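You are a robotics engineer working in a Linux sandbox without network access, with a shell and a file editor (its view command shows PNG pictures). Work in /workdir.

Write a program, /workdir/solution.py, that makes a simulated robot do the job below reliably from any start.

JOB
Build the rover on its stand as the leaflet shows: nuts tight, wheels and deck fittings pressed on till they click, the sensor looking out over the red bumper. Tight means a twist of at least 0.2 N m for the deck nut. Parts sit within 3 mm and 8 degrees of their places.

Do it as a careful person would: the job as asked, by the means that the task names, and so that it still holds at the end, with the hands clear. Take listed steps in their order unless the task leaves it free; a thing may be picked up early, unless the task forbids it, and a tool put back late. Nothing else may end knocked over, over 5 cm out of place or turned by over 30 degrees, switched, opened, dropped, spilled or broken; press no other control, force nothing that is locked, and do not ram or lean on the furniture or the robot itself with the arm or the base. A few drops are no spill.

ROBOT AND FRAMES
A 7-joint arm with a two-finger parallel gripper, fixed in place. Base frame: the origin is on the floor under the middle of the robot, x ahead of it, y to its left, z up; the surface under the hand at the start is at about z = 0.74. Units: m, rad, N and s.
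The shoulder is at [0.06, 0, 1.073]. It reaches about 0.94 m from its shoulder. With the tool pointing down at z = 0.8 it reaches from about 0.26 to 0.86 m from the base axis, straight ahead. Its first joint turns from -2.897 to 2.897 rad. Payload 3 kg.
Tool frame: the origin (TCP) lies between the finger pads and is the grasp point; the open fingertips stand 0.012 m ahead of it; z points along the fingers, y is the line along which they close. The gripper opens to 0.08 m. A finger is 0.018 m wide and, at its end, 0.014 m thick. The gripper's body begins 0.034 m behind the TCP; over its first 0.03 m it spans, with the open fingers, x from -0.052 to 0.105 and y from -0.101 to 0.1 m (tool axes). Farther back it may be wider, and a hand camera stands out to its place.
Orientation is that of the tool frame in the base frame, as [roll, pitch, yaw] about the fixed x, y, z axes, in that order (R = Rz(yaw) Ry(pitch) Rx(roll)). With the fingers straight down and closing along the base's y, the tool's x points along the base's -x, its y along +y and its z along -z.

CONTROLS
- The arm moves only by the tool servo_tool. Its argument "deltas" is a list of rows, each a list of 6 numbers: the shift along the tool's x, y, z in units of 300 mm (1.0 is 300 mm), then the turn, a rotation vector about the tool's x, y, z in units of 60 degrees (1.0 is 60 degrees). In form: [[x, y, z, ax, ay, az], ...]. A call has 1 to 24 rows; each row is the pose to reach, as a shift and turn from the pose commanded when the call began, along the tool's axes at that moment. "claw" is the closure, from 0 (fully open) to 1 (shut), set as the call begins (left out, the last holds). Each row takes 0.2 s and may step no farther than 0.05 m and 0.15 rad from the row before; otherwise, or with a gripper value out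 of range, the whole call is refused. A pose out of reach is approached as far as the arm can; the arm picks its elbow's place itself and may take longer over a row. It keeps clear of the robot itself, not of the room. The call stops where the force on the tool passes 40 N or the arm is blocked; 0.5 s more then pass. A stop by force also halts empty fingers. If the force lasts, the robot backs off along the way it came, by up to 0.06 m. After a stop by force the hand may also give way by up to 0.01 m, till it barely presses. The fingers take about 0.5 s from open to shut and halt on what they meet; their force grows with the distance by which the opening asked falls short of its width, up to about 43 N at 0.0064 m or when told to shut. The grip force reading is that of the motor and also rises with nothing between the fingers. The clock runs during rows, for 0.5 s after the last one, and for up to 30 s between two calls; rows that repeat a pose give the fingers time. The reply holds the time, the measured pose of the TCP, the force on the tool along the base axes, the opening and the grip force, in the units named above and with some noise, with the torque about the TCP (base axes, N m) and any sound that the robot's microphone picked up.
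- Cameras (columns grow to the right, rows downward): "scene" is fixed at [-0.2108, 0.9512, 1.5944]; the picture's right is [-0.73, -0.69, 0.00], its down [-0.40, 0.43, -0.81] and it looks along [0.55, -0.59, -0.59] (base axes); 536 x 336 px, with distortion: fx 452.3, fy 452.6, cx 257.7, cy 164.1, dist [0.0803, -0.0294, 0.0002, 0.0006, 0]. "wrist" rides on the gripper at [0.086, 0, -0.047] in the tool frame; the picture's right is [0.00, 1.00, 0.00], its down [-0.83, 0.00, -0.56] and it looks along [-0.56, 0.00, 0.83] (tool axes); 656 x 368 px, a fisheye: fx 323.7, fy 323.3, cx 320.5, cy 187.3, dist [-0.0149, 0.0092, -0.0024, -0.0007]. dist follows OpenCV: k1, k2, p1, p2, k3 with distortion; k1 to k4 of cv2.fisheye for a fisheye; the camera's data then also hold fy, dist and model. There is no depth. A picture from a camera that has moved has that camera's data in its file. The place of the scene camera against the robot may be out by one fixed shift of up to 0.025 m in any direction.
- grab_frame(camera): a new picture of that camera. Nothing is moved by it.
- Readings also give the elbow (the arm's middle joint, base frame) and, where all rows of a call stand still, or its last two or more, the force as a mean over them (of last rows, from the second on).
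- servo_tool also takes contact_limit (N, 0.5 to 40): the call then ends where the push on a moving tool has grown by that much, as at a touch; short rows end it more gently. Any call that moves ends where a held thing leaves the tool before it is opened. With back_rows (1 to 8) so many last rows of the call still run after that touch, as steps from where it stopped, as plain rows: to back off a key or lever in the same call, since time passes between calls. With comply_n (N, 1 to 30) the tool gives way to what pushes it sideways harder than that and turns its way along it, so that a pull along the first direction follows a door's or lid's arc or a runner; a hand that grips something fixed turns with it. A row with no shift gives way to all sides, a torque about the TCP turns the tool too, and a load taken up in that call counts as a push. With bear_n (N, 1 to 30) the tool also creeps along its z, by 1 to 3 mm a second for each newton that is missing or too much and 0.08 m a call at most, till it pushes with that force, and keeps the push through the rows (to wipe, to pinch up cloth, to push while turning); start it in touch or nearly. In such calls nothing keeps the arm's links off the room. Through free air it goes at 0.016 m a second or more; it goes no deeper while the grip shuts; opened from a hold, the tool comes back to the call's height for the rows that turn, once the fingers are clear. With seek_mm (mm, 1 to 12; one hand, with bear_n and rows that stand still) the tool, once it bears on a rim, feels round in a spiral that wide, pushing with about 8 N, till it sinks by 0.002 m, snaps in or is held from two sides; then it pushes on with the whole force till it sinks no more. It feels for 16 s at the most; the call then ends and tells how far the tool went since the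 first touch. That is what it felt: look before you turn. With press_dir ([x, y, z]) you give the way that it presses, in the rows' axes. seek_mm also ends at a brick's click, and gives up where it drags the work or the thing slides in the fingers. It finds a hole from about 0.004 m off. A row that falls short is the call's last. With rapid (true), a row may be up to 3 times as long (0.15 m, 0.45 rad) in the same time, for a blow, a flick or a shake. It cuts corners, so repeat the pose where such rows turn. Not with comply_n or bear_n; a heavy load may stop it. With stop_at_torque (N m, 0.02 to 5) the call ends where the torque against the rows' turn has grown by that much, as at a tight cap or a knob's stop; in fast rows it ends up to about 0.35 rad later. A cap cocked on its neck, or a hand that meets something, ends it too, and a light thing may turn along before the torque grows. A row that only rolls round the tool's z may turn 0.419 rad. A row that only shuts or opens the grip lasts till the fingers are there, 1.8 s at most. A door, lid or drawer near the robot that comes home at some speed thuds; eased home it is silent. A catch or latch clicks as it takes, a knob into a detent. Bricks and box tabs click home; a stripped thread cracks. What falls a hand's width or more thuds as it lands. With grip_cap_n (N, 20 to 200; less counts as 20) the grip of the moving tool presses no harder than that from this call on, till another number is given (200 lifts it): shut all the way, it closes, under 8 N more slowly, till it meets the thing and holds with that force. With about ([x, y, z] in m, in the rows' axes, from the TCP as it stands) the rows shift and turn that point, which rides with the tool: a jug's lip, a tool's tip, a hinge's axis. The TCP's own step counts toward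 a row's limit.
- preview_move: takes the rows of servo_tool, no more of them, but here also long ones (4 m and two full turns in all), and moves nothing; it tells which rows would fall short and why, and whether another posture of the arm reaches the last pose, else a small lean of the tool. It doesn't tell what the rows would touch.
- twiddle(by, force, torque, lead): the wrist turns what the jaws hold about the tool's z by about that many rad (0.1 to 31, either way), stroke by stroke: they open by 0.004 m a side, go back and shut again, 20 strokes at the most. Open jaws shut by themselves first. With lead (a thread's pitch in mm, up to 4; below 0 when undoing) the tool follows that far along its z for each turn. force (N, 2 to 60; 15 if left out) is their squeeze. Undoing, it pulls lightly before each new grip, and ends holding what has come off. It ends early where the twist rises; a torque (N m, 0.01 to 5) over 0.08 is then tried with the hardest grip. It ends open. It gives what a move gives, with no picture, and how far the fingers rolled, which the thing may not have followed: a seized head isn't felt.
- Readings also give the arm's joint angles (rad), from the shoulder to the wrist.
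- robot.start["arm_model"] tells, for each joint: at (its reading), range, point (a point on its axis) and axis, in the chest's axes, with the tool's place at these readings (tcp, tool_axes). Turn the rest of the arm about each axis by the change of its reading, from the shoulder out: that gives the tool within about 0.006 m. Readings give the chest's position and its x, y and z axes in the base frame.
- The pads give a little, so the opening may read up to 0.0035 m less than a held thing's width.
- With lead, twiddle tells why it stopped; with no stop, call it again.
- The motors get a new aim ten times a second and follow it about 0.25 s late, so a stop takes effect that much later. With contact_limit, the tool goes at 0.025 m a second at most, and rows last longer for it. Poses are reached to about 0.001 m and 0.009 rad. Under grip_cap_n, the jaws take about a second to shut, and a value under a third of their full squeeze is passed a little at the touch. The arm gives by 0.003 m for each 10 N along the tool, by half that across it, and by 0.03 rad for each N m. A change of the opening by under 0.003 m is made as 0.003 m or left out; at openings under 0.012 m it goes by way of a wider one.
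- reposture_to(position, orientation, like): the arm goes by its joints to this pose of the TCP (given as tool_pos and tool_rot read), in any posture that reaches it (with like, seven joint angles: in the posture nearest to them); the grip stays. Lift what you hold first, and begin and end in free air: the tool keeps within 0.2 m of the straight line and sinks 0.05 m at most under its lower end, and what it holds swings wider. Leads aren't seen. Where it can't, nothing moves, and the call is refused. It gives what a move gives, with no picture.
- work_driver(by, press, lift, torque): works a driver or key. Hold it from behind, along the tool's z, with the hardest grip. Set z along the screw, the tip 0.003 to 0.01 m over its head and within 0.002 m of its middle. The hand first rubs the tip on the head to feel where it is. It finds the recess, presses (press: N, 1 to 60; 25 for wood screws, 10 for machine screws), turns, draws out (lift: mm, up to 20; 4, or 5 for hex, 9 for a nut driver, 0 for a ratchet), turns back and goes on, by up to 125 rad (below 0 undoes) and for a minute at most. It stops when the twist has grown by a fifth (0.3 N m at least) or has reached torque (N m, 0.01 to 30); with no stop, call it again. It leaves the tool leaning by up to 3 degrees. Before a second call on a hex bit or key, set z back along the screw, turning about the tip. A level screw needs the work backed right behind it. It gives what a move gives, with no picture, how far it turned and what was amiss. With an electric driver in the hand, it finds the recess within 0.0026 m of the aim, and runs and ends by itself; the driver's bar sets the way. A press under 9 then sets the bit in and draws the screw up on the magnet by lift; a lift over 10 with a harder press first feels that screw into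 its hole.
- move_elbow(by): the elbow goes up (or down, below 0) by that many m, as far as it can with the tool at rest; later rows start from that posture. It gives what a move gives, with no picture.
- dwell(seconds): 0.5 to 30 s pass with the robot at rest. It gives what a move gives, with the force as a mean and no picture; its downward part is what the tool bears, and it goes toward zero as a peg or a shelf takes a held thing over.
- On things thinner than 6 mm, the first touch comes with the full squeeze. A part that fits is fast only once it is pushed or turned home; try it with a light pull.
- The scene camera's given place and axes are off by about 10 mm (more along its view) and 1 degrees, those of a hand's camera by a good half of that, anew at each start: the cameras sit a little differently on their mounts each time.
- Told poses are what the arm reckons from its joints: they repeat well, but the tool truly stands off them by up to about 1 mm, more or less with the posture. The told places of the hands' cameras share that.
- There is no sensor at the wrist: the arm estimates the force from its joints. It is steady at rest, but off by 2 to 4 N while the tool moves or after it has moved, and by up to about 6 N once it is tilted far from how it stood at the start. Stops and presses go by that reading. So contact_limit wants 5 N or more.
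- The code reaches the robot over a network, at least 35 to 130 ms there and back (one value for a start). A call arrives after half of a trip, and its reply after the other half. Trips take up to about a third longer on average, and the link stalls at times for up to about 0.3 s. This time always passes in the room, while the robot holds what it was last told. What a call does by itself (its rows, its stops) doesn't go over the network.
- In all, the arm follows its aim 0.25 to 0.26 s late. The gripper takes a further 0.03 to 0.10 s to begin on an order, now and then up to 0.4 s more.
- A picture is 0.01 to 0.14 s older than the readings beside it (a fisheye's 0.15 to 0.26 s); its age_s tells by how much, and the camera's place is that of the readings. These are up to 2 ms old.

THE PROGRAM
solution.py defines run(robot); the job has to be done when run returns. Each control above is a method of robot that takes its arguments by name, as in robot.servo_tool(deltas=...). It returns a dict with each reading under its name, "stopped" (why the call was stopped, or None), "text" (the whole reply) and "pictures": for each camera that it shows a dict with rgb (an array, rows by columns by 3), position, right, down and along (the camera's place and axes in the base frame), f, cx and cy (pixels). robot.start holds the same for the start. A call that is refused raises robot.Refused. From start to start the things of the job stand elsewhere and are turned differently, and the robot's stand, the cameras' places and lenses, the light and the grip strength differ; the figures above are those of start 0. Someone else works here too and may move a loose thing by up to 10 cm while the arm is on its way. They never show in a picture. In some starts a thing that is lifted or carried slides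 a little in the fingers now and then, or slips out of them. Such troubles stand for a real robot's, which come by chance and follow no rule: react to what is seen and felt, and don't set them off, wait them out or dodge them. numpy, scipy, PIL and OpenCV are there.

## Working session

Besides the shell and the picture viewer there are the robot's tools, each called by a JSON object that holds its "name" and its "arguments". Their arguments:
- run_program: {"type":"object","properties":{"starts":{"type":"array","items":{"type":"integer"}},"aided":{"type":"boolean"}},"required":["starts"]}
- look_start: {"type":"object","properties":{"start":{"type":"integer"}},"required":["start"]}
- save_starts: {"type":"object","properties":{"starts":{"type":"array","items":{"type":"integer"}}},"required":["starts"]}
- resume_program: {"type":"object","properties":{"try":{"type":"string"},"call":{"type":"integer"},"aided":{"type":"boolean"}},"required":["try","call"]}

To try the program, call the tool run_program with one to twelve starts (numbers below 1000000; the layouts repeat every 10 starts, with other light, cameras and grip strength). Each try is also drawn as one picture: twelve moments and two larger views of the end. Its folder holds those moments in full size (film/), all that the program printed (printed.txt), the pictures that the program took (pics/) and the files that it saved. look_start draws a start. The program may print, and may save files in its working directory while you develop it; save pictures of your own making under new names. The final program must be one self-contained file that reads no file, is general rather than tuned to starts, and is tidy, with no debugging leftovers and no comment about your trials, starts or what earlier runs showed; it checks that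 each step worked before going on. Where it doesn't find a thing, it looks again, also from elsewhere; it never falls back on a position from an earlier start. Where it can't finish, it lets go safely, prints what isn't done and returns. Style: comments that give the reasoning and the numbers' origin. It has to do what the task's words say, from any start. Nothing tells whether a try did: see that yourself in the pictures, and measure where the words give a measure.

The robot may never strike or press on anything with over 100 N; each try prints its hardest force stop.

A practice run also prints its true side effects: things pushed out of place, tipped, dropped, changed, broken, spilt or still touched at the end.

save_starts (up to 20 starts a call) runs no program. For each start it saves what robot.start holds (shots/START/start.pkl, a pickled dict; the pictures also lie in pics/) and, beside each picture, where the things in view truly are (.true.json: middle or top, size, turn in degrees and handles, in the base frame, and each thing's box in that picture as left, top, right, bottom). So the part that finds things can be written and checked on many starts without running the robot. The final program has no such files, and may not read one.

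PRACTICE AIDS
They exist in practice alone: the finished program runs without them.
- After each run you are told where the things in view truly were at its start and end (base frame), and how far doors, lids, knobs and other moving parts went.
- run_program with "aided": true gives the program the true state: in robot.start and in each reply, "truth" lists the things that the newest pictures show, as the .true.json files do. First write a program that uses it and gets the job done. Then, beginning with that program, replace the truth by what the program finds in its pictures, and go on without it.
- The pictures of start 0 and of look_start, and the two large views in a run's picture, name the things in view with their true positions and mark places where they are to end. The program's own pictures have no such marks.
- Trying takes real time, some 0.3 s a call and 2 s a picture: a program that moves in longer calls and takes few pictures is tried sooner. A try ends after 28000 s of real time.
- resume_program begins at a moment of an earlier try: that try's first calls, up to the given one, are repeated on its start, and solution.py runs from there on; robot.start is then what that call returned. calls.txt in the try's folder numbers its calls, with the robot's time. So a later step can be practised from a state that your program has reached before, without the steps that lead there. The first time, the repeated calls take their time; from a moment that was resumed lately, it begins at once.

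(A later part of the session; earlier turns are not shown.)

{"name": "run_program", "arguments": {"starts": [100,107,109,105,103], "aided": true}}

```text
start 100: the program ran to its end; ended at 2363 s after 1030 calls; force stops 0; side effects: rover beacon0 on the floor; picture: runs/015_start100/film.png
truly, at the start (base frame, m): power pack middle [0.572, 0.292, 0.749], turned -106.0 degrees; drive motor middle [0.453, 0.334, 0.751], turned 4.0 degrees; drive motor middle [0.331, 0.385, 0.751], turned 172.0 degrees; drive motor middle [0.312, 0.313, 0.751], turned 19.0 degrees; drive motor middle [0.537, 0.397, 0.751], turned 173.0 degrees; rover deck middle [0.481, -0.001, 0.75], turned -89.0 degrees; spacer middle [0.448, 0.245, 0.751], turned -12.0 degrees; spacer middle [0.448, 0.537, 0.751], turned -49.0 degrees; rover wheel middle [0.524, 0.487, 0.773], turned 30.0 degrees; rover wheel middle [0.434, -0.176, 0.773], turned 8.0 degrees; rover wheel middle [0.61, 0.537, 0.773], turned 30.0 degrees; rover wheel middle [0.533, -0.163, 0.773], turned 8.0 degrees; deck nut middle [0.549, -0.097, 0.747], turned -8.0 degrees; beacon light middle [0.29, 0.238, 0.748], turned 14.0 degrees; deck nut middle [0.451, -0.256, 0.747], turned -37.0 degrees; beacon light middle [0.456, -0.106, 0.748], turned -161.0 degrees
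truly, at the end (base frame, m): drive motor middle [0.495, 0.227, 0.805], turned 179.0 degrees; drive motor middle [0.418, 0.229, 0.805], turned -2.0 degrees; rover deck middle [0.443, 0.18, 0.826], turned -91.0 degrees; rover wheel middle [0.399, 0.247, 0.805], turned 3.0 degrees; rover wheel middle [0.512, 0.113, 0.805], turned 3.0 degrees; rover wheel middle [0.395, 0.116, 0.805], turned -177.0 degrees; rover wheel middle [0.515, 0.248, 0.804], turned -161.0 degrees; deck nut middle [0.403, 0.181, 0.827], turned -74.0 degrees; deck nut middle [0.507, 0.179, 0.827], turned -60.0 degrees; beacon light middle [0.361, 0.22, 0.832], turned 57.0 degrees; control unit middle [0.455, 0.18, 0.831], turned 88.0 degrees; distance sensor middle [0.395, 0.464, 0.751], turned -179.0 degrees; wheel cradle middle [0.479, -0.17, 0.745], turned -82.0 degrees; leaflet middle [0.769, 0.113, 0.873], turned -93.0 degrees; rover chassis middle [0.455, 0.18, 0.812], turned -91.0 degrees
Trying again, because the arm was stopped on its way.
Trying again, because a beacon is nowhere to be seen.
Trying again, because a beacon is nowhere to be seen.
Trying again, because a beacon is nowhere to be seen.
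Trying again, because a beacon is nowhere to be seen.
Trying again, because a beacon is nowhere to be seen.
Trying again, because a beacon is nowhere to be seen.
Trying again, because a beacon is nowhere to be seen.
lution.py", line 1836, in build
    self.advance(step[0].kind)
    ~~~~~~~~~~~~^^^^^^^^^^^^^^
  File "solution.py", line 1808, in advance
    raise Trouble(f"there is no way to take a {kind.name}" if own else f"a {kind.name} is nowhere to be seen")
<run_path>.Trouble: a beacon is nowhere to be seen

During handling of the above exception, another exception occurred:

Traceback (most recent call last):
  File "solution.py", line 1960, in run
    job.build()
    ~~~~~~~~~^^
  File "solution.py", line 1842, in build
    assert DEV["troubles"] < 8  #D
           ^^^^^^^^^^^^^^^^^^^
AssertionError

start 107: the program ran to its end; ended at 1288 s after 491 calls; force stops 0; side effects: none; picture: runs/015_start107/film.png
truly, at the start (base frame, m): power pack middle [0.427, 0.706, 0.749], turned -118.0 degrees; drive motor middle [0.377, 0.629, 0.751], turned 31.0 degrees; drive motor middle [0.219, 0.686, 0.751], turned -139.0 degrees; drive motor middle [0.3, 0.557, 0.751], turned 40.0 degrees; drive motor middle [0.327, 0.726, 0.751], turned -124.0 degrees; rover deck middle [0.594, 0.443, 0.75], turned -52.0 degrees; spacer middle [0.114, 0.769, 0.751], turned 41.0 degrees; spacer middle [0.21, 0.561, 0.751], turned -122.0 degrees; rover wheel middle [0.259, 0.768, 0.773], turned 50.0 degrees; rover wheel middle [0.655, 0.233, 0.773], turned 62.0 degrees; rover wheel middle [0.323, 0.845, 0.773], turned 50.0 degrees; rover wheel middle [0.702, 0.321, 0.773], turned 62.0 degrees; deck nut middle [0.697, 0.12, 0.747], turned -17.0 degrees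; beacon light middle [0.893, 0.284, 0.748], turned 25.0 degrees; deck nut middle [0.362, 0.455, 0.747], turned 65.0 degrees; beacon light middle [0.465, 0.335, 0.748], turned 70.0 degrees
truly, at the end (base frame, m): drive motor middle [0.471, 0.582, 0.805], turned -135.0 degrees; drive motor middle [0.415, 0.527, 0.805], turned 44.0 degrees; rover deck middle [0.468, 0.512, 0.826], turned -45.0 degrees; rover wheel middle [0.472, 0.608, 0.805], turned 49.0 degrees; rover wheel middle [0.564, 0.514, 0.805], turned 50.0 degrees; rover wheel middle [0.389, 0.526, 0.805], turned 45.0 degrees; rover wheel middle [0.481, 0.432, 0.805], turned 49.0 degrees; deck nut middle [0.513, 0.556, 0.827], turned 0.0 degrees; beacon light middle [0.383, 0.48, 0.832], turned 141.0 degrees; deck nut middle [0.439, 0.483, 0.827], turned -84.0 degrees; beacon light middle [0.436, 0.426, 0.832], turned 118.0 degrees; control unit middle [0.477, 0.52, 0.831], turned 135.0 degrees; distance sensor middle [0.409, 0.452, 0.843], turned -45.0 degrees; rover chassis middle [0.476, 0.52, 0.812], turned -45.0 degrees; leaflet middle [0.618, 0.808, 0.873], turned -37.0 degrees; wheel cradle middle [0.681, 0.28, 0.745], turned -28.0 degrees
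Trying again, because the sensor is not where it was.

start 109: the program ran to its end; ended at 1632 s after 607 calls; force stops 0; side effects: none; picture: runs/015_start109/film.png
truly, at the start (base frame, m): power pack middle [0.519, 0.601, 0.749], turned -147.0 degrees; drive motor middle [0.393, 0.535, 0.751], turned 38.0 degrees; drive motor middle [0.24, 0.58, 0.751], turned -123.0 degrees; drive motor middle [0.291, 0.53, 0.751], turned 26.0 degrees; drive motor middle [0.34, 0.659, 0.751], turned -151.0 degrees; rover deck middle [0.666, 0.36, 0.75], turned 44.0 degrees; spacer middle [0.378, 0.385, 0.751], turned 111.0 degrees; spacer middle [0.244, 0.476, 0.751], turned 176.0 degrees; rover wheel middle [0.268, 0.691, 0.773], turned 58.0 degrees; rover wheel middle [0.592, 0.127, 0.773], turned 60.0 degrees; rover wheel middle [0.321, 0.776, 0.773], turned 58.0 degrees; rover wheel middle [0.642, 0.214, 0.773], turned 60.0 degrees; deck nut middle [0.676, 0.1, 0.747], turned 123.0 degrees; beacon light middle [0.752, 0.242, 0.748], turned 171.0 degrees; deck nut middle [0.614, 0.55, 0.747], turned 143.0 degrees; beacon light middle [0.781, 0.205, 0.748], turned -38.0 degrees
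truly, at the end (base frame, m): drive motor middle [0.415, 0.455, 0.805], turned 45.0 degrees; drive motor middle [0.47, 0.511, 0.805], turned -135.0 degrees; rover deck middle [0.468, 0.44, 0.826], turned -45.0 degrees; rover wheel middle [0.471, 0.536, 0.805], turned 50.0 degrees; rover wheel middle [0.389, 0.455, 0.805], turned -131.0 degrees; rover wheel middle [0.482, 0.362, 0.805], turned -133.0 degrees; rover wheel middle [0.564, 0.443, 0.805], turned 50.0 degrees; deck nut middle [0.513, 0.486, 0.827], turned 33.0 degrees; beacon light middle [0.437, 0.354, 0.832], turned 47.0 degrees; deck nut middle [0.44, 0.412, 0.827], turned 32.0 degrees; beacon light middle [0.383, 0.408, 0.832], turned 65.0 degrees; control unit middle [0.477, 0.448, 0.831], turned -45.0 degrees; distance sensor middle [0.409, 0.38, 0.843], turned -45.0 degrees; rover chassis middle [0.476, 0.449, 0.812], turned -45.0 degrees; leaflet middle [0.713, 0.683, 0.873], turned -47.0 degrees; wheel cradle middle [0.615, 0.166, 0.745], turned -30.0 degrees
Trying again, because the arm was stopped on its way.
Trying again, because the motor is not where it was.
Trying again, because the arm was stopped on its way.
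Trying again, because the arm was stopped on its way.
Trying again, because the sensor is not where it was.
Trying again, because the sensor is not where it was.
Trying again, because the sensor is not where it was.

start 105: the program ran to its end; ended at 1352 s after 445 calls; force stops 0; side effects: none; picture: runs/015_start105/film.png
truly, at the start (base frame, m): power pack middle [0.096, 0.677, 0.749], turned -34.0 degrees; drive motor middle [0.231, 0.622, 0.751], turned 37.0 degrees; drive motor middle [0.047, 0.612, 0.751], turned -134.0 degrees; drive motor middle [0.2, 0.521, 0.751], turned 46.0 degrees; drive motor middle [0.248, 0.751, 0.751], turned -160.0 degrees; rover deck middle [0.461, 0.4, 0.75], turned -53.0 degrees; spacer middle [0.156, 0.787, 0.751], turned 47.0 degrees; spacer middle [0.272, 0.546, 0.751], turned 69.0 degrees; rover wheel middle [0.016, 0.733, 0.773], turned 63.0 degrees; rover wheel middle [0.546, 0.287, 0.773], turned 16.0 degrees; rover wheel middle [0.061, 0.822, 0.773], turned 63.0 degrees; rover wheel middle [0.642, 0.315, 0.773], turned 16.0 degrees; deck nut middle [0.58, 0.52, 0.747], turned -23.0 degrees; beacon light middle [0.466, 0.131, 0.748], turned -61.0 degrees; deck nut middle [0.651, 0.209, 0.747], turned 18.0 degrees; beacon light middle [0.386, 0.632, 0.748], turned -171.0 degrees
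truly, at the end (base frame, m): drive motor middle [0.398, 0.515, 0.805], turned -134.0 degrees; drive motor middle [0.344, 0.458, 0.805], turned 47.0 degrees; rover deck middle [0.328, 0.511, 0.826], turned -43.0 degrees; rover wheel middle [0.249, 0.523, 0.805], turned 51.0 degrees; rover wheel middle [0.424, 0.516, 0.805], turned 51.0 degrees; rover wheel middle [0.329, 0.607, 0.805], turned 48.0 degrees; rover wheel middle [0.344, 0.432, 0.805], turned 52.0 degrees; deck nut middle [0.3, 0.482, 0.827], turned 4.0 degrees; beacon light middle [0.298, 0.424, 0.832], turned 146.0 degrees; deck nut middle [0.372, 0.557, 0.827], turned 37.0 degrees; beacon light middle [0.243, 0.476, 0.832], turned 154.0 degrees; control unit middle [0.336, 0.519, 0.831], turned 137.0 degrees; distance sensor middle [0.27, 0.45, 0.843], turned -44.0 degrees; rover chassis middle [0.336, 0.52, 0.812], turned -44.0 degrees; leaflet middle [0.57, 0.722, 0.873], turned -46.0 degrees; wheel cradle middle [0.596, 0.301, 0.745], turned -74.0 degrees

start 103: the program ran to its end; ended at 1342 s after 518 calls; force stops 0; side effects: none; picture: runs/015_start103/film.png
truly, at the start (base frame, m): power pack middle [0.401, 0.656, 0.749], turned 73.0 degrees; drive motor middle [0.305, 0.609, 0.751], turned 45.0 degrees; drive motor middle [0.218, 0.603, 0.751], turned -149.0 degrees; drive motor middle [0.33, 0.545, 0.751], turned 42.0 degrees; drive motor middle [0.276, 0.699, 0.751], turned -154.0 degrees; rover deck middle [0.473, 0.332, 0.75], turned -139.0 degrees; spacer middle [0.467, 0.744, 0.751], turned 75.0 degrees; spacer middle [0.488, 0.608, 0.751], turned 13.0 degrees; rover wheel middle [0.119, 0.714, 0.773], turned 69.0 degrees; rover wheel middle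 [0.657, 0.264, 0.773], turned 52.0 degrees; rover wheel middle [0.154, 0.808, 0.773], turned 69.0 degrees; rover wheel middle [0.718, 0.343, 0.773], turned 52.0 degrees; deck nut middle [0.67, 0.476, 0.747], turned -112.0 degrees; beacon light middle [0.214, 0.529, 0.748], turned -124.0 degrees; deck nut middle [0.261, 0.482, 0.747], turned -157.0 degrees; beacon light middle [0.55, 0.219, 0.748], turned 172.0 degrees
truly, at the end (base frame, m): drive motor middle [0.401, 0.581, 0.805], turned -135.0 degrees; drive motor middle [0.346, 0.526, 0.805], turned 45.0 degrees; rover deck middle [0.399, 0.512, 0.826], turned -45.0 degrees; rover wheel middle [0.32, 0.525, 0.805], turned 50.0 degrees; rover wheel middle [0.495, 0.514, 0.805], turned 50.0 degrees; rover wheel middle [0.402, 0.607, 0.805], turned 46.0 degrees; rover wheel middle [0.413, 0.432, 0.805], turned 50.0 degrees; deck nut middle [0.37, 0.483, 0.827], turned -118.0 degrees; beacon light middle [0.313, 0.48, 0.832], turned 80.0 degrees; deck nut middle [0.444, 0.556, 0.827], turned 158.0 degrees; beacon light middle [0.367, 0.426, 0.832], turned 95.0 degrees; control unit middle [0.407, 0.52, 0.831], turned -45.0 degrees; distance sensor middle [0.34, 0.452, 0.843], turned -45.0 degrees; rover chassis middle [0.407, 0.52, 0.812], turned -45.0 degrees; leaflet middle [0.643, 0.767, 0.873], turned -45.0 degrees
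Trying again, because the power pack is not squarely in the fingers.
Trying again, because the arm was stopped on its way.
Trying again, because the motor did not find its seat.
Trying again, because the sensor did not come along.
```

```bash
cd /workdir; ls; ls runs | tail -20; wc -l src/*; ls dev
```

```text
dev
pics
runs
shots
solution.py
src
src_bak1
start0
v
007_start4
007_start5
007_start6
007_start7
008_start5
009_start0
009_start1
009_start2
009_start3
009_start4
010_start0
011_start0
012_start0
013_start0
014_start0
015_start100
015_start103
015_start105
015_start107
015_start109
   95 src/a_geom.py
  204 src/b_solid.py
  129 src/c_shapes.py
  203 src/d_picture.py
  212 src/e_find.py
  285 src/f_arm.py
  259 src/g_plan.py
  176 src/h_scene.py
  171 src/i_job.py
  112 src/j_job.py
  118 src/z_dev.py
 1964 total
ba.py
base.py
build.py
cal.pkl
dry.py
ds.py
e1.py
e2.py
e3.py
e4.py
e5.py
he0.pkl
kin.py
layouts.json
lib.py
mont.py
parts.pkl
pfit.py
rect.py
s.py
show.py
sim.py
t1.py
t10.py
t11.py
t12.py
t13.py
t2.py
t3.py
t4.py
t5.py
t6.py
t7.py
t8.py
t9.py
top.py
truth.json
truth.py
worlds.pkl
```

```bash
cd /workdir; cat src/i_job.py
```

```text
# ---------------------------------------------------------------------------
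# Handling one part
# ---------------------------------------------------------------------------
# Between the pads a part can only slide across them and swing about the closing axis.
IN_HAND = np.array([4 * MM, 0.3 * MM, 4 * MM, 0.3 * DEG, 8 * DEG, 0.3 * DEG])
TOUCH = 7  # N: just above the noise of the force reading


class Hand:
    def __init__(self, arm, scene):
        self.arm, self.scene = arm, scene
        self.grasp = self.origin = None  # how the part in the fingers was taken, and where it lay

    def take(self, part, grasp, planner):
        """Returns False, with the part untouched, if a close look calls for a new plan."""
        arm, scene, name = self.arm, self.scene, part.kind.name
        before = part.T
        part.failed.append(before @ grasp.hold)  # till it has worked
        arm.travel(before @ grasp.hold @ shift(z=-HOVER), scene.room(), grasp.opening)
        if not scene.confirm(part, [arm.picture()]):
            raise Trouble(f"the {name} is not where it was")
        tool = part.T @ grasp.hold
        distance, angle = gap(before @ grasp.hold, tool)
        if distance > 5 * MM or angle > 8 * DEG or planner.entry(tool, grasp.opening) < 0.5 * GAP:
            part.failed.pop()
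            return False
        for limit in (TOUCH, TOUCH + 3):  # a single touch may be the reading's noise
            if arm.line(tool, 0.005, contact_limit=limit) or gap(arm.T, tool)[0] < 3 * MM:
                break
        else:
            self.withdraw()
            raise Trouble(f"the fingers met something on their way round the {name}")
        error = inv(tool) @ arm.T
        arm.grip(0)
        note("gripped", name, arm.opening, grasp.width, mm(error), arm.force, "lean", lean(tool) / DEG)  #D
        if not grasp.least - 4 * MM < arm.opening < grasp.width + 2.5 * MM:
            arm.grip(grasp.opening)
            self.withdraw()
            raise Trouble(f"the {name} is not squarely in the fingers")
        # The pads centre the part and square it up; only the arm's error along them stays.
        arm.load, arm.hold = part, grasp.hold @ shift(error[0, 3], 0, error[2, 3]) @ rot_y(rotvec(error)[1])
        self.grasp, self.origin = grasp, arm.T @ inv(arm.hold)
        if not arm.rows([moved(arm.T, step) for step in grasp.exit]) and arm.reading["stopped"] or not self.holding():
            raise Trouble(f"the {name} did not come along")
        part.failed.pop()
        return True

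    def holding(self):
        return self.arm.opening > self.grasp.least - 5 * MM

    def withdraw(self):
        self.arm.line(self.arm.T @ shift(z=-HOVER))

    def release(self, spare):
        """Open by this much more than the part's width, and draw the hand back."""
        self.arm.load = None
        self.arm.grip(self.arm.opening + spare + 2 * MM)  # the opening reads up to 2 mm short
        self.withdraw()

    def check_hold(self, picture):
        """See whether the part has slid in the fingers, and if so where to."""
        arm = self.arm
        if not self.holding():
            raise Trouble(f"the {arm.load.kind.name} has slipped out")
        part = Part(arm.load.kind, arm.T @ inv(arm.hold))
        others = near(part, self.scene.bodies())
        stayed = fit(Part(part.kind, part.T), [picture], others, IN_HAND / 6, arm.T, (3, 2, 2))[0]
        slid = fit(part, [picture], others, IN_HAND, arm.T, (14, 9, 6, 4, 3, 2))[0]
        note("in hand", part.kind.name, stayed, slid, mm(inv(arm.T) @ part.T @ arm.hold), arm.opening, truly(arm.load, arm.T))  #D
        if slid > max(stayed + 0.3, 0.5) and stayed < 0.3:
            note("SLID")  #D
            arm.hold = inv(part.T) @ arm.T
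            arm.load.T = part.T

    def put(self, T, steps=(0.03 * EZ, 0.008 * EZ)):
        """Set the part down at T, coming in by these steps."""
        arm, part = self.arm, self.arm.load
        arm.travel(moved(T @ arm.hold, steps[0]), self.scene.room())
        self.check_hold(arm.picture())
        tool = T @ arm.hold
        if arm.rows([moved(tool, step) for step in steps], contact_limit=TOUCH + 3):
            arm.line(moved(tool, -0.008 * EZ), 0.003, contact_limit=TOUCH)
        note("put", part.kind.name, mm(inv(T) @ part.T))  #D
        if gap(arm.T, tool)[0] > 0.01 and T is not self.origin:
            arm.line(moved(arm.T, 0.03 * EZ))
            raise Trouble(f"something is where the {part.kind.name} was to be set down")
        arm.line(moved(arm.T, 0.7 * MM * EZ))  # so that it does not spring when it is let go
        part.T, part.vouched = T, False
        self.release(self.grasp.opening - self.grasp.width if T is self.origin else 2 * RELEASE)

    def put_back(self):
        self.put(self.origin, self.grasp.exit[::-1])

    def install(self, seat, goal):
        """Fit the part in the hand; goal is its pose on the seat, in the chassis' frame."""
        arm, scene = self.arm, self.scene
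        part, chassis, name = arm.load, scene.chassis, arm.load.kind.name
        way = chassis.T[:3, :3] @ seat.way

        def tool(short):
            return moved(chassis.T @ goal @ arm.hold, -way * short)

        def short():
            return (tool(0)[:3, 3] - arm.T[:3, 3]) @ way

        def home():
            note("   short", short() / MM, mm(inv(tool(short())) @ arm.T))  #D
            if not self.holding():
                raise Trouble(f"the {name} has slipped out")
            return "snap" in arm.heard if seat.clicks else short() < seat.loose + 2 * MM

        def bear(force, **options):
            arm.rows([arm.T] * 3, bear_n=force, press_dir=[float(v) for v in way @ arm.T[:3, :3]], **options)

        arm.travel(tool(seat.entry + 0.025), scene.room())
        picture = arm.picture()
        self.check_hold(picture)
        scene.refit_rover([picture])
        arm.heard = ""
        arm.line(tool(seat.entry + 0.006))
        arm.line(tool(-0.006), 0.003, contact_limit=10)
        # On the rim the hand feels for the hole.  Push fits take up to 30 N.
        if not home() and not seat.clicks:
            bear(12)
        if not home() and (short() > seat.entry - 3 * MM or not seat.clicks):
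            bear(25 if seat.clicks else 12, seek_mm=4)
        for force in (18, 28, 38) * seat.clicks:
            if not home() and short() < seat.entry - 3 * MM:
                arm.line(tool(-0.016), 0.002, contact_limit=force)
        done = home()
        if -arm.force @ way > 6:  # the arm gives 0.3 mm for each N
            arm.line(moved(arm.T, way * (arm.force @ way) * 0.35 * MM))
        # A part that has gone part of the way on is not pulled off again: the rover would come with it.
        if not done and short() > seat.entry - 3 * MM:
            arm.line(tool(seat.entry + 0.025))
            raise Trouble(f"the {name} did not find its seat")
        part.T, part.fitted, seat.part = chassis.T @ goal, True, part
        if name == "nut":
            self.screw(part.T[:3, 3])
        self.release(RELEASE)
        if not scene.seated(part, arm.picture(), done and seat.clicks):
            seat.part = None
            scene.parts.remove(part)
            raise Trouble(f"the {name} does not sit on its seat")
        if name == "nut":  # tightening turns the rover in its stand
            scene.refit_rover(scene.views(chassis.middle, CLOSE, (0,)))

    def screw(self, axis):
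        """Run the nut down its thread (1 mm pitch, about 40 rad) and tighten it to well over 0.2 N m."""
        arm = self.arm
        arm.load = None
        arm.grip(arm.opening + 9 * MM)
        arm.line(frame(-EZ, arm.T[:3, 0], np.r_[axis[:2], arm.T[2, 3]]))
        for round_ in range(5):  # the wrist gets about 17 rad done in a call
            risen = "torque asked" in arm.call("twiddle", by=31, force=20, torque=0.45, lead=1)["text"]
            if (risen or round_ > 2) and self.tight():
                return
        print("The twist of a nut could not be felt to rise.")

    def tight(self):
        """Try the nut with the hardest grip, slowly."""
        arm = self.arm
        arm.rows([arm.T @ rot_z(-0.14 * k) for k in range(1, 6)])
        arm.rows([arm.T @ rot_z(0.1 * k) for k in range(1, 3)])  # takes up the joint's own friction
        arm.grip(0)
        arm.rows([arm.T @ rot_z(0.015 * k) for k in range(1, 21)], stop_at_torque=0.22)
        tight = "torque grew" in arm.reading["text"]
        arm.grip(arm.opening + 9 * MM)
        return tight
```

```bash
cd /workdir; cat src/j_job.py src/z_dev.py
```

```text
# ---------------------------------------------------------------------------
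# The job
# ---------------------------------------------------------------------------
class Job:
    def __init__(self, robot):
        self.arm = Arm(robot)
        self.scene = Scene(self.arm)
        self.hand = Hand(self.arm, self.scene)
        self.steps = seats()

    def planner(self, part, bodies=None):
        scene = self.scene
        bodies = scene.bodies(part) if bodies is None else bodies
        targets = [seat for step in self.steps for seat in step if seat.kind is part.kind and not seat.part]
        spots = free_spots(part, bodies + [scene.leaflet], scene.chassis.T, scene.table)
        return Planner(self.arm, part, bodies, scene.leaflet, scene.chassis.T, targets, spots)

    def fit_directly(self, part):
        planner = self.planner(part)
        plan = planner.direct(part.T)
        if plan:
            grasp, seat, tool = plan
            goal = inv(self.scene.chassis.T) @ tool @ inv(grasp.hold)
            note("FIT", part.kind.name, part.middle, "cost", grasp.cost)  #D
            if self.hand.take(part, grasp, planner):
                self.hand.install(seat, goal)
        return bool(plan)

    def move(self, part):
        """Set the part down where, or the way up that, it is nearer to being fitted."""
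        planner = self.planner(part)
        plan = planner.staged(part.T)
        if plan:
            grasp, place = plan
            note("MOVE", part.kind.name, part.middle, "cost", grasp.cost, "to", place[:3, 3], place[2, :3])  #D
            if self.hand.take(part, grasp, planner):
                self.hand.put(place)
        return bool(plan)

    def make_room(self, part):
        """Move a loose neighbour that keeps the hand from the part."""
        scene = self.scene
        for other in sorted(near(part, scene.loose(), 0.11), key=lambda p: np.linalg.norm(p.middle - part.middle)):
            if self.planner(part, scene.bodies(part, other)).effort(part.T) < np.inf and self.move(other):
                return True
        return False

    def threatened(self, part):
        """Whether the rover, as it grows, will come to be in the way of this part."""
        scene = self.scene
        if np.linalg.norm(part.middle - scene.chassis.middle) > 0.25 or part.cleared is part.T:
            return False
        number = next(i for i, step in enumerate(self.steps) if step[0].kind is part.kind)
        now = [b for b in scene.bodies() if b not in scene.loose()]
        coming = [Body(seat.kind.shape, scene.chassis.T @ seat.T)
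                  for step in self.steps[:number + 1] for seat in step if not seat.part]
        if self.planner(part, now + coming).effort(part.T) > self.planner(part, now).effort(part.T) + 3:
            return True
        part.cleared = part.T
        return False

    def advance(self, kind):
        """Fit one part of this kind, or bring one nearer to being fitted."""
        scene = self.scene
        if not scene.loose(kind):
            scene.sweep()
        first, own = [p for p in scene.loose() if self.threatened(p)], scene.loose(kind)
        for action, parts in ((self.fit_directly, [p for p in first if p in own]), (self.move, first),
                              (self.make_room, first), (self.fit_directly, own), (self.move, own), (self.make_room, own)):
            if any(map(action, parts)):
                return
        raise Trouble(f"there is no way to take a {kind.name}" if own else f"a {kind.name} is nowhere to be seen")

    def recover(self):
        """Empty the hand, and look over the place where the trouble came."""
        arm, scene, hand = self.arm, self.scene, self.hand
        spot = apply(arm.T, [0, 0, 0 if arm.load else HOVER])
        if arm.load:
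            arm.grip(0)
            if hand.holding():
                hand.put_back()
            else:
                scene.parts.remove(arm.load)
                arm.load = None
        scene.review(spot)

    def build(self):
        if not self.scene.chassis:  #D
            self.scene.survey()
            checkpoint(self, "survey")  #D
        for step in self.steps:
            troubled = False
            for _ in range(12 + 6 * len(step)):
                if all(seat.part for seat in step):
                    break
                try:
                    if troubled:
                        self.recover()
                    troubled = False
                    self.advance(step[0].kind)
                except Trouble as trouble:
                    print(f"Trying again, because {trouble}.")
                    note("TROUBLE", trouble)  #D
                    troubled = True
                    DEV["troubles"] += 1  #D
                    assert DEV["troubles"] < 8  #D
                checkpoint(self, step[0].kind.name)  #D
            else:
                return
        self.scene.look(self.scene.chassis.middle, 0.3)


# ---- development hooks -----------------------------------------------------
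import pickle, base64, zlib, traceback
np.set_printoptions(suppress=True, linewidth=200, precision=4)
SHAPES = dict(CHASSIS=CHASSIS, STAND=STAND, CRADLE=CRADLE, LEAFLET=LEAFLET)
DEV = dict(calls=0, log=[], clock=0, pics=0, troubles=0)


LOG = open("log.txt", "a") if "mont" not in dir() and "glob" not in dir() else None


def note(*a):
    print(f"[{DEV['calls']} t{DEV['clock']:.0f} c{time.process_time():.0f}]",
          *[round(float(x), 4) if isinstance(x, (float, np.floating)) else x for x in a], file=LOG, flush=True)


def mm(T):
    return f"{np.round(T[:3, 3] / MM, 2)} {np.round(rotvec(T) / DEG, 2)}"


class Spy:
    def __init__(self, robot):
        self._r, self.start, self.Refused = robot, dict(robot.start), robot.Refused

    def __getattr__(self, name):
        def call(**k):
            DEV["calls"] += 1
            r = getattr(self._r, name)(**k)
            DEV["clock"] = r.get("clock", DEV["clock"])
            if name == "grab_frame":
                DEV["pics"] += 1
                DEV["truth"] = r.get("truth")
                arm = DEV["job"].arm
                pickle.dump(dict(data=r["pictures"], truth=r.get("truth"), state=freeze(DEV["job"])),
                            open(f"p{DEV['calls']:04d}.pkl", "wb"))
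            else:
                extra = [l for l in r["text"].split("\n") if l.split(":")[0] not in (
                    "clock", "tool_pos", "tool_rot", "force", "wrist_torque", "grip_width", "grasp_force", "joint angles",
                    "elbow", "chest position", "chest axes", "joints allow a turn about the tool's z of", "mean force")]
                o = " ".join(f"{a}={np.round(b, 3) if a != 'deltas' else len(b)}" for a, b in k.items())
                extra = [e for e in extra if not e.startswith("stops so far")]
                extra = [e.replace("the force on the tool changed by as much as was asked; the commanded pose now lies on the row's line, as far along as the tool got", "TOUCH") for e in extra]
                if extra or set(k) - {"deltas", "claw", "contact_limit", "seconds"}:
                    note("   ", name, o, "F", r["force"], "M", r["wrist_torque"], "w", r["grip_width"], extra)
            return r
        return call


def freeze(job):
    sc, arm = job.scene, job.arm
    names = {id(v): k for k, v in SHAPES.items()}
    plain = lambda o: {k: v for k, v in vars(o).items() if k not in ("shape", "kind")}
    return dict(calls=DEV["calls"], mount=arm.mount, model=DEV["model"], table=sc.table,
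                reading={k: v for k, v in arm.reading.items() if k not in ("pictures", "truth")},
                leaflet=sc.leaflet and sc.leaflet.T, fixed=[(names[id(b.shape)], b.T) for b in sc.fixed],
                parts=[(p.kind.name, plain(p)) for p in sc.parts],
                load=sc.parts.index(arm.load) if arm.load else None, hold=arm.hold,
                grasp=job.hand.grasp and vars(job.hand.grasp), origin=job.hand.origin,
                seats=[[sc.parts.index(z.part) if z.part in sc.parts else None for z in step] for step in job.steps])


def thaw(job, S):
    sc, arm = job.scene, job.arm
    DEV["calls"], arm.mount, sc.table = S["calls"], S["mount"], S["table"]
    sc.leaflet = None if S["leaflet"] is None else Body(LEAFLET, S["leaflet"])
    if S["fixed"]:
        sc.chassis = Part(ROVER, S["fixed"][0][1])
        sc.fixed = [sc.chassis] + [Body(SHAPES[n], T) for n, T in S["fixed"][1:]]
    for n, v in S["parts"]:
        p = Part(KINDS[n], v["T"])
        vars(p).update(v)
        sc.parts.append(p)
    arm.load, arm.hold = None if S["load"] is None else sc.parts[S["load"]], S["hold"]
    if S.get("grasp"):
        job.hand.grasp, job.hand.origin = Grasp(0, 0, 0, 0), S["origin"]
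        vars(job.hand.grasp).update(S["grasp"])
    for step, row in zip(job.steps, S["seats"]):
        for z, i in zip(step, row):
            z.part = None if i is None else sc.parts[i]


def checkpoint(job, what=""):
    job.arm.call("dwell", seconds=0.5)
    pickle.dump(freeze(job), open(f"s{DEV['calls']:04d}.pkl", "wb"))
    note("== CHECKPOINT", DEV["calls"], what)


def truly(body, frame=np.eye(4)):
    t = [t for t in DEV.get("truth") or [] if "centre" in t]
    if not t:
        return ""
    b = min(t, key=lambda t: np.linalg.norm(t["centre"] - body.middle))
    return f"truth {b['name']} off {np.round((body.middle - b['centre']) @ frame[:3, :3] / MM, 1)} yaw {b.get('yaw')} tilt {b.get('tilt')}"


STATE = None  #STATE
SCRIPT = None  #SCRIPT


def run(robot):
    spy = Spy(robot)
    S = STATE and pickle.loads(zlib.decompress(base64.b64decode(STATE)))
    if S:
        spy.start = {**S["reading"], **{k: v for k, v in robot.start.items()}, **S["model"]}
    DEV["model"] = {k: spy.start[k] for k in ("arm_model", "chest position", "chest axes")}
    job = DEV["job"] = Job(spy)
    if S:
        thaw(job, S)
    try:
        if SCRIPT:
            exec(SCRIPT, {**globals(), "job": job, "arm": job.arm, "scene": job.scene})
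        else:
            job.build()
    except Exception:
        print(traceback.format_exc()[-600:])
        note(traceback.format_exc())
    note("end; pictures", DEV["pics"])
```

```bash
cd /workdir; cat src/a_geom.py src/c_shapes.py
```

```text
import functools
import heapq
import itertools
import time

import cv2
import numpy as np
from scipy.spatial.transform import Rotation

# ---------------------------------------------------------------------------
# Poses are 4 x 4 matrices.  Lengths are metres, except in the shape tables.
# ---------------------------------------------------------------------------
MM = 0.001
DEG = np.pi / 180
EX, EY, EZ = np.eye(3)


def unit(v):
    v = np.asarray(v, float)
    return v / np.maximum(np.linalg.norm(v, axis=-1, keepdims=True), 1e-12)


def pose(p=(0, 0, 0), R=None):
    T = np.eye(4)
    T[:3, 3] = p
    if R is not None:
        T[:3, :3] = R
    return T


def shift(x=0.0, y=0.0, z=0.0):
    return pose((x, y, z))


def turn(vector):
    return pose(R=cv2.Rodrigues(np.asarray(vector, float))[0])


def rot_x(a):
    return turn(a * EX)


def rot_y(a):
    return turn(a * EY)


def rot_z(a):
    return turn(a * EZ)


def inv(T):
    return pose(-T[:3, :3].T @ T[:3, 3], T[:3, :3].T)


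def apply(T, points):
    return np.asarray(points, float) @ T[:3, :3].T + T[:3, 3]


def moved(T, offset):
    """T displaced along the base axes."""
    return pose(T[:3, 3] + offset, T[:3, :3])


def rotvec(T):
    return Rotation.from_matrix(T[:3, :3]).as_rotvec()


def gap(A, B):
    """Distance and angle between two poses."""
    D = inv(A) @ B
    return np.linalg.norm(D[:3, 3]), np.linalg.norm(rotvec(D))


def blend(A, B, t):
    D = inv(A) @ B
    return A @ pose(t * D[:3, 3]) @ turn(t * rotvec(D))


def heading(v):
    return np.arctan2(v[1], v[0])


def level(a):
    return np.array([np.cos(a), np.sin(a), 0.0])


def wrap(a):
    return (a + np.pi) % (2 * np.pi) - np.pi


def frame(z, x, p=(0, 0, 0)):
    """The pose with this z axis whose x axis is as near to x as it can be."""
    z = unit(z)
    x = unit(x - z * (z @ x))
    return pose(p, np.stack([x, np.cross(z, x), z], 1))


def pocket(x, y, a, b):
    """Walls 3 mm thick and 6 mm high round a floor of 2a by 2b."""
    return [box("blue", (x - a - 3.1, x + a + 3.1), (y + s * b, y + s * (b + 3.1)), (0, 6.1)) for s in (-1, 1)] + \
           [box("blue", (x + s * a, x + s * (a + 3.1)), (y - b, y + b), (0, 6.1)) for s in (-1, 1)]


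CORNERS = list(itertools.product((1, -1), (1, -1)))
CHASSIS = Shape(
    box("blue", 83.9, 52.8, (-4, 0)),
    box("red", (77, 84), 45, (0, 14.2), 1),
    *pocket(0, 0, 29.35, 17.35),
    *[wall for sx, sy in CORNERS for wall in pocket(39 * sx, 40 * sy, 31.35, 9.85)],
    *[rod("blue", 2.7, EZ, (0, 22), (52 * s, 0, 0)) for s in (1, -1)],
    *[rod("steel", 3.1, EZ, (22, 39.6), (52 * s, 0, 0), 2) for s in (1, -1)],
    box("wood", 92, 45, (-9, -4)),
    box("wood", 18, 60, (-9, -4)),
    *[box("wood", (85 * s, 92 * s), 30, (-4, 1.8)) for s in (1, -1)],
    *[box("wood", 18, (54 * s, 60 * s), (-4, 1.8)) for s in (1, -1)])
STAND = Shape(box("wood", 70, 30, (-54, -9)))
DECK = Shape(
    box("orange", (-84, 108), 50, (0, 4)),
    box("black", 12.1, 15.1, (4, 20), 1),
    *[rod("hole", 3.5, EZ, (-0.02, 4.02), (52 * s, 0, 0)) for s in (1, -1)],
    *[rod("orange", 3.1, EZ, (4, 11.5), (95, 38 * s, 0)) for s in (1, -1)],
    box("orange", (91.5, 98.5), 5, (4, 12.5)))
PACK = Shape(box("black", 28.9, 16.9, 9.5, 1.5), box("label", 20, 13, (9.4, 9.52)))
MOTOR = Shape(
    box("yellow", (-31, 7.5), 9.4, 11, 1),
    box("steel", (7.5, 26.5), 8.5, 11, 3),
    box("black", (26.5, 30.7), 7.6, 9.3, 1),
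    rod("white", 3.9, EY, (9.4, 15.4), (-19.5, 0, 0)),
    rod("white", 2.8, EY, (15.4, 25.4), (-19.5, 0, 0), 0.5))
SPACER = Shape(rod("white", 7.4, EZ, (-11, 11)), rod("hole", 3.2, EZ, (-11.02, 11.02)))
NUT = Shape(rod("brass", 12.75, EZ, (-7, 7)), rod("hole", 3, EZ, (-7.02, 7.02)))
WHEEL = Shape(
    rod("black", 27.9, EZ, (-10, 10), bevel=3),
    rod("white", 20.5, EZ, (-10.02, 10.02)),
    rod("hole", 2.8, EZ, (-10.04, 0)),
    rod("red", 4.4, EZ, (0, 10.5)))
# One wheel's half of a cradle: the board and two chocks.
CRADLE = Shape(box("wood", 50, 20, (0, 5)), *[box("wood", (17 * s, 23 * s), 20, (5, 10)) for s in (1, -1)])
CONTROL = Shape(box("green", 21.8, 27.8, 11, 1.5), box("label", 18, 24, (10.9, 11.02)))
BEACON = Shape(rod("black", 8, EZ, (0, 9.2)), rod("red", 7.9, EZ, (9.2, 16)), ball("red", 7.88, (0, 0, 16)))
SENSOR = Shape(
    box("white", 10, 11, (0, 26), 0.5),
    box("white", (-9.2, 2), 23, (26, 46), 1.5),
    *[rod("steel", 7, EX, (2, 12), (0, 12 * s, 36)) for s in (1, -1)])
LEAFLET_WIDTH = 0.43
LEAFLET = Shape(box("paper", (-310, 0), 220, (-3, 0)))

# The hand in the tool frame: its tapering bar, the box opposite the camera, the camera, the wrist.
PALM = Shape(
    box("hand", 20, 101, (-60, -34)),
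    box("hand", 26, 102, (-85, -55)),
    box("hand", 32, 102, (-145, -80)),
    box("hand", (-52, -20), 20, (-82, -45)),
    box("hand", (20, 105), 22, (-90, -58)),
    box("hand", (72, 97), 22, (-60, -52)),
    box("hand", (72, 88), 22, (-52, -45)),
    box("hand", 48, 48, (-230, -110)))
# One finger, with its pad at y = 0.
FINGER = Shape(
    box("hand", 9, (0, 14.2), (-7, 12)),
    box("hand", 9.5, (2, 18), (-13, -7)),
    box("hand", 10, (5, 22.5), (-19, -13)),
    box("hand", 10.5, (9, 26), (-36, -19)))


def fingers(tool, opening):
    return [Body(FINGER, tool @ rot_z(a) @ shift(y=opening / 2)) for a in (0, np.pi)]


def resting(shape, T):
    """The shape turned as by T, lying on the table with its middle over the origin."""
    return moved(T, np.r_[-apply(T, shape.middle)[:2], TABLE_Z - apply(T, shape.points)[:, 2].min()])


class Kind:
    """What the parts of one kind have in common.

    key    the colour by which to spot one.
    ups    its own axes that may point up when it lies on the table; the first `usual` of
           them are how it is laid out, the others how it may lie after a fall.
    grips  (point in mm, closing axis, width in mm), the best first.
    fold   in how many turns about its z it looks alike; 0 for a round part.
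    rise   how many mm above the grip's point to hold it, so that the fingertips clear its seat."""

    def __init__(self, name, count, shape, key, ups, usual, grips, fold, rise=0):
        self.name, self.count, self.shape, self.key = name, count, shape, COLOUR[key]
        self.fold, self.rise = fold, rise * MM
        # The turns that leave it as it was; a nut and a spacer go on either way up.
        self.alike = np.array([rot_z(a * DEG) @ rot_x(b) for a in range(0, 360, 360 // (fold or 24))
                               for b in ((0, np.pi) if name in ("nut", "spacer") else (0,))])
        self.flips = [np.eye(4)]  # the turns after which it looks much the same from afar
        self.grips = [(np.array(point) * MM, axis, width * MM) for point, axis, width in grips]
        self.rests = [resting(shape, inv(frame(up, EX if abs(up[0]) < 0.5 else EZ))) for up in ups]
        self.laid, self.fallen = self.rests[:usual], self.rests[usual:]


# Laid face down, the sensor rests on its eyes and its foot, 4 degrees off level.
FACE_DOWN = np.array([-np.cos(4 * DEG), 0, np.sin(4 * DEG)])
KINDS = {k.name: k for k in (
    Kind("deck", 1, DECK, "orange", [EZ], 1, [((0, 0, 19), EY, 30), ((0, 0, 19), EX, 24)], 1),
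    Kind("wheel", 4, WHEEL, "black", [EZ, EY, -EZ], 0, [((0, 0, 0), EY, 56), ((0, 0, 0), EZ, 20)], 0, 7),
    Kind("control unit", 1, CONTROL, "green", [EZ, -EZ, EX, EY], 1, [((0, 0, 0), EX, 44), ((0, 0, 0), EY, 56)], 2, 4),
    Kind("power pack", 1, PACK, "black", [EZ, -EZ, EY, EX], 1, [((0, 0, 0), EY, 34), ((0, 0, 0), EX, 58)], 2, 11),
    Kind("motor", 4, MOTOR, "yellow", [EZ, -EZ, EY, EX], 2,
         [((-2.5, 0, 0), EY, 19), ((-2.5, 0, 0), EZ, 22), ((0, 0, 0), EX, 62)], 1, 11),
    Kind("nut", 2, NUT, "yellow", [EZ, EY], 1, [((0, 0, 0), EY, 25.5)], 0, 7.5),
    Kind("beacon", 2, BEACON, "red", [EY, EZ], 1, [((0, 0, 11), EY, 16), ((0, 0, 12), EZ, 24)], 0, 4),
    Kind("sensor", 1, SENSOR, "white", [FACE_DOWN, EZ, EX, -EZ], 1, [((-2, 0, 36), EY, 46), ((0, 0, 12), EY, 22)], 1, 4),
    Kind("spacer", 2, SPACER, "white", [EZ, EY], 1, [((0, 0, 0), EY, 14.8)], 0, 6))}
KINDS["wheel"].laid = [moved(KINDS["wheel"].rests[1], 5 * MM * EZ)]  # it stands on the board of its cradle
KINDS["wheel"].flips.append(rot_x(np.pi))
KINDS["motor"].flips.append(rot_x(np.pi))
ROVER = Kind("chassis", 1, CHASSIS, "blue", [EZ], 1, [], 1)
ROVER.rests[0][2, 3] += 45 * MM  # the stand's pedestal


class Part(Body):
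    def __init__(self, kind, T):
        super().__init__(kind.shape, T)
        self.kind, self.fitted = kind, False
        self.share = self.score = 0.0  # how well its edges were met, and how well it matched in all
        self.vouched = False  # whether it was seen from several sides after a trouble
        self.cleared = None  # the pose in which it was found to stay within reach as the rover grows
        self.failed = []  # the tool's poses in which taking it went wrong
```

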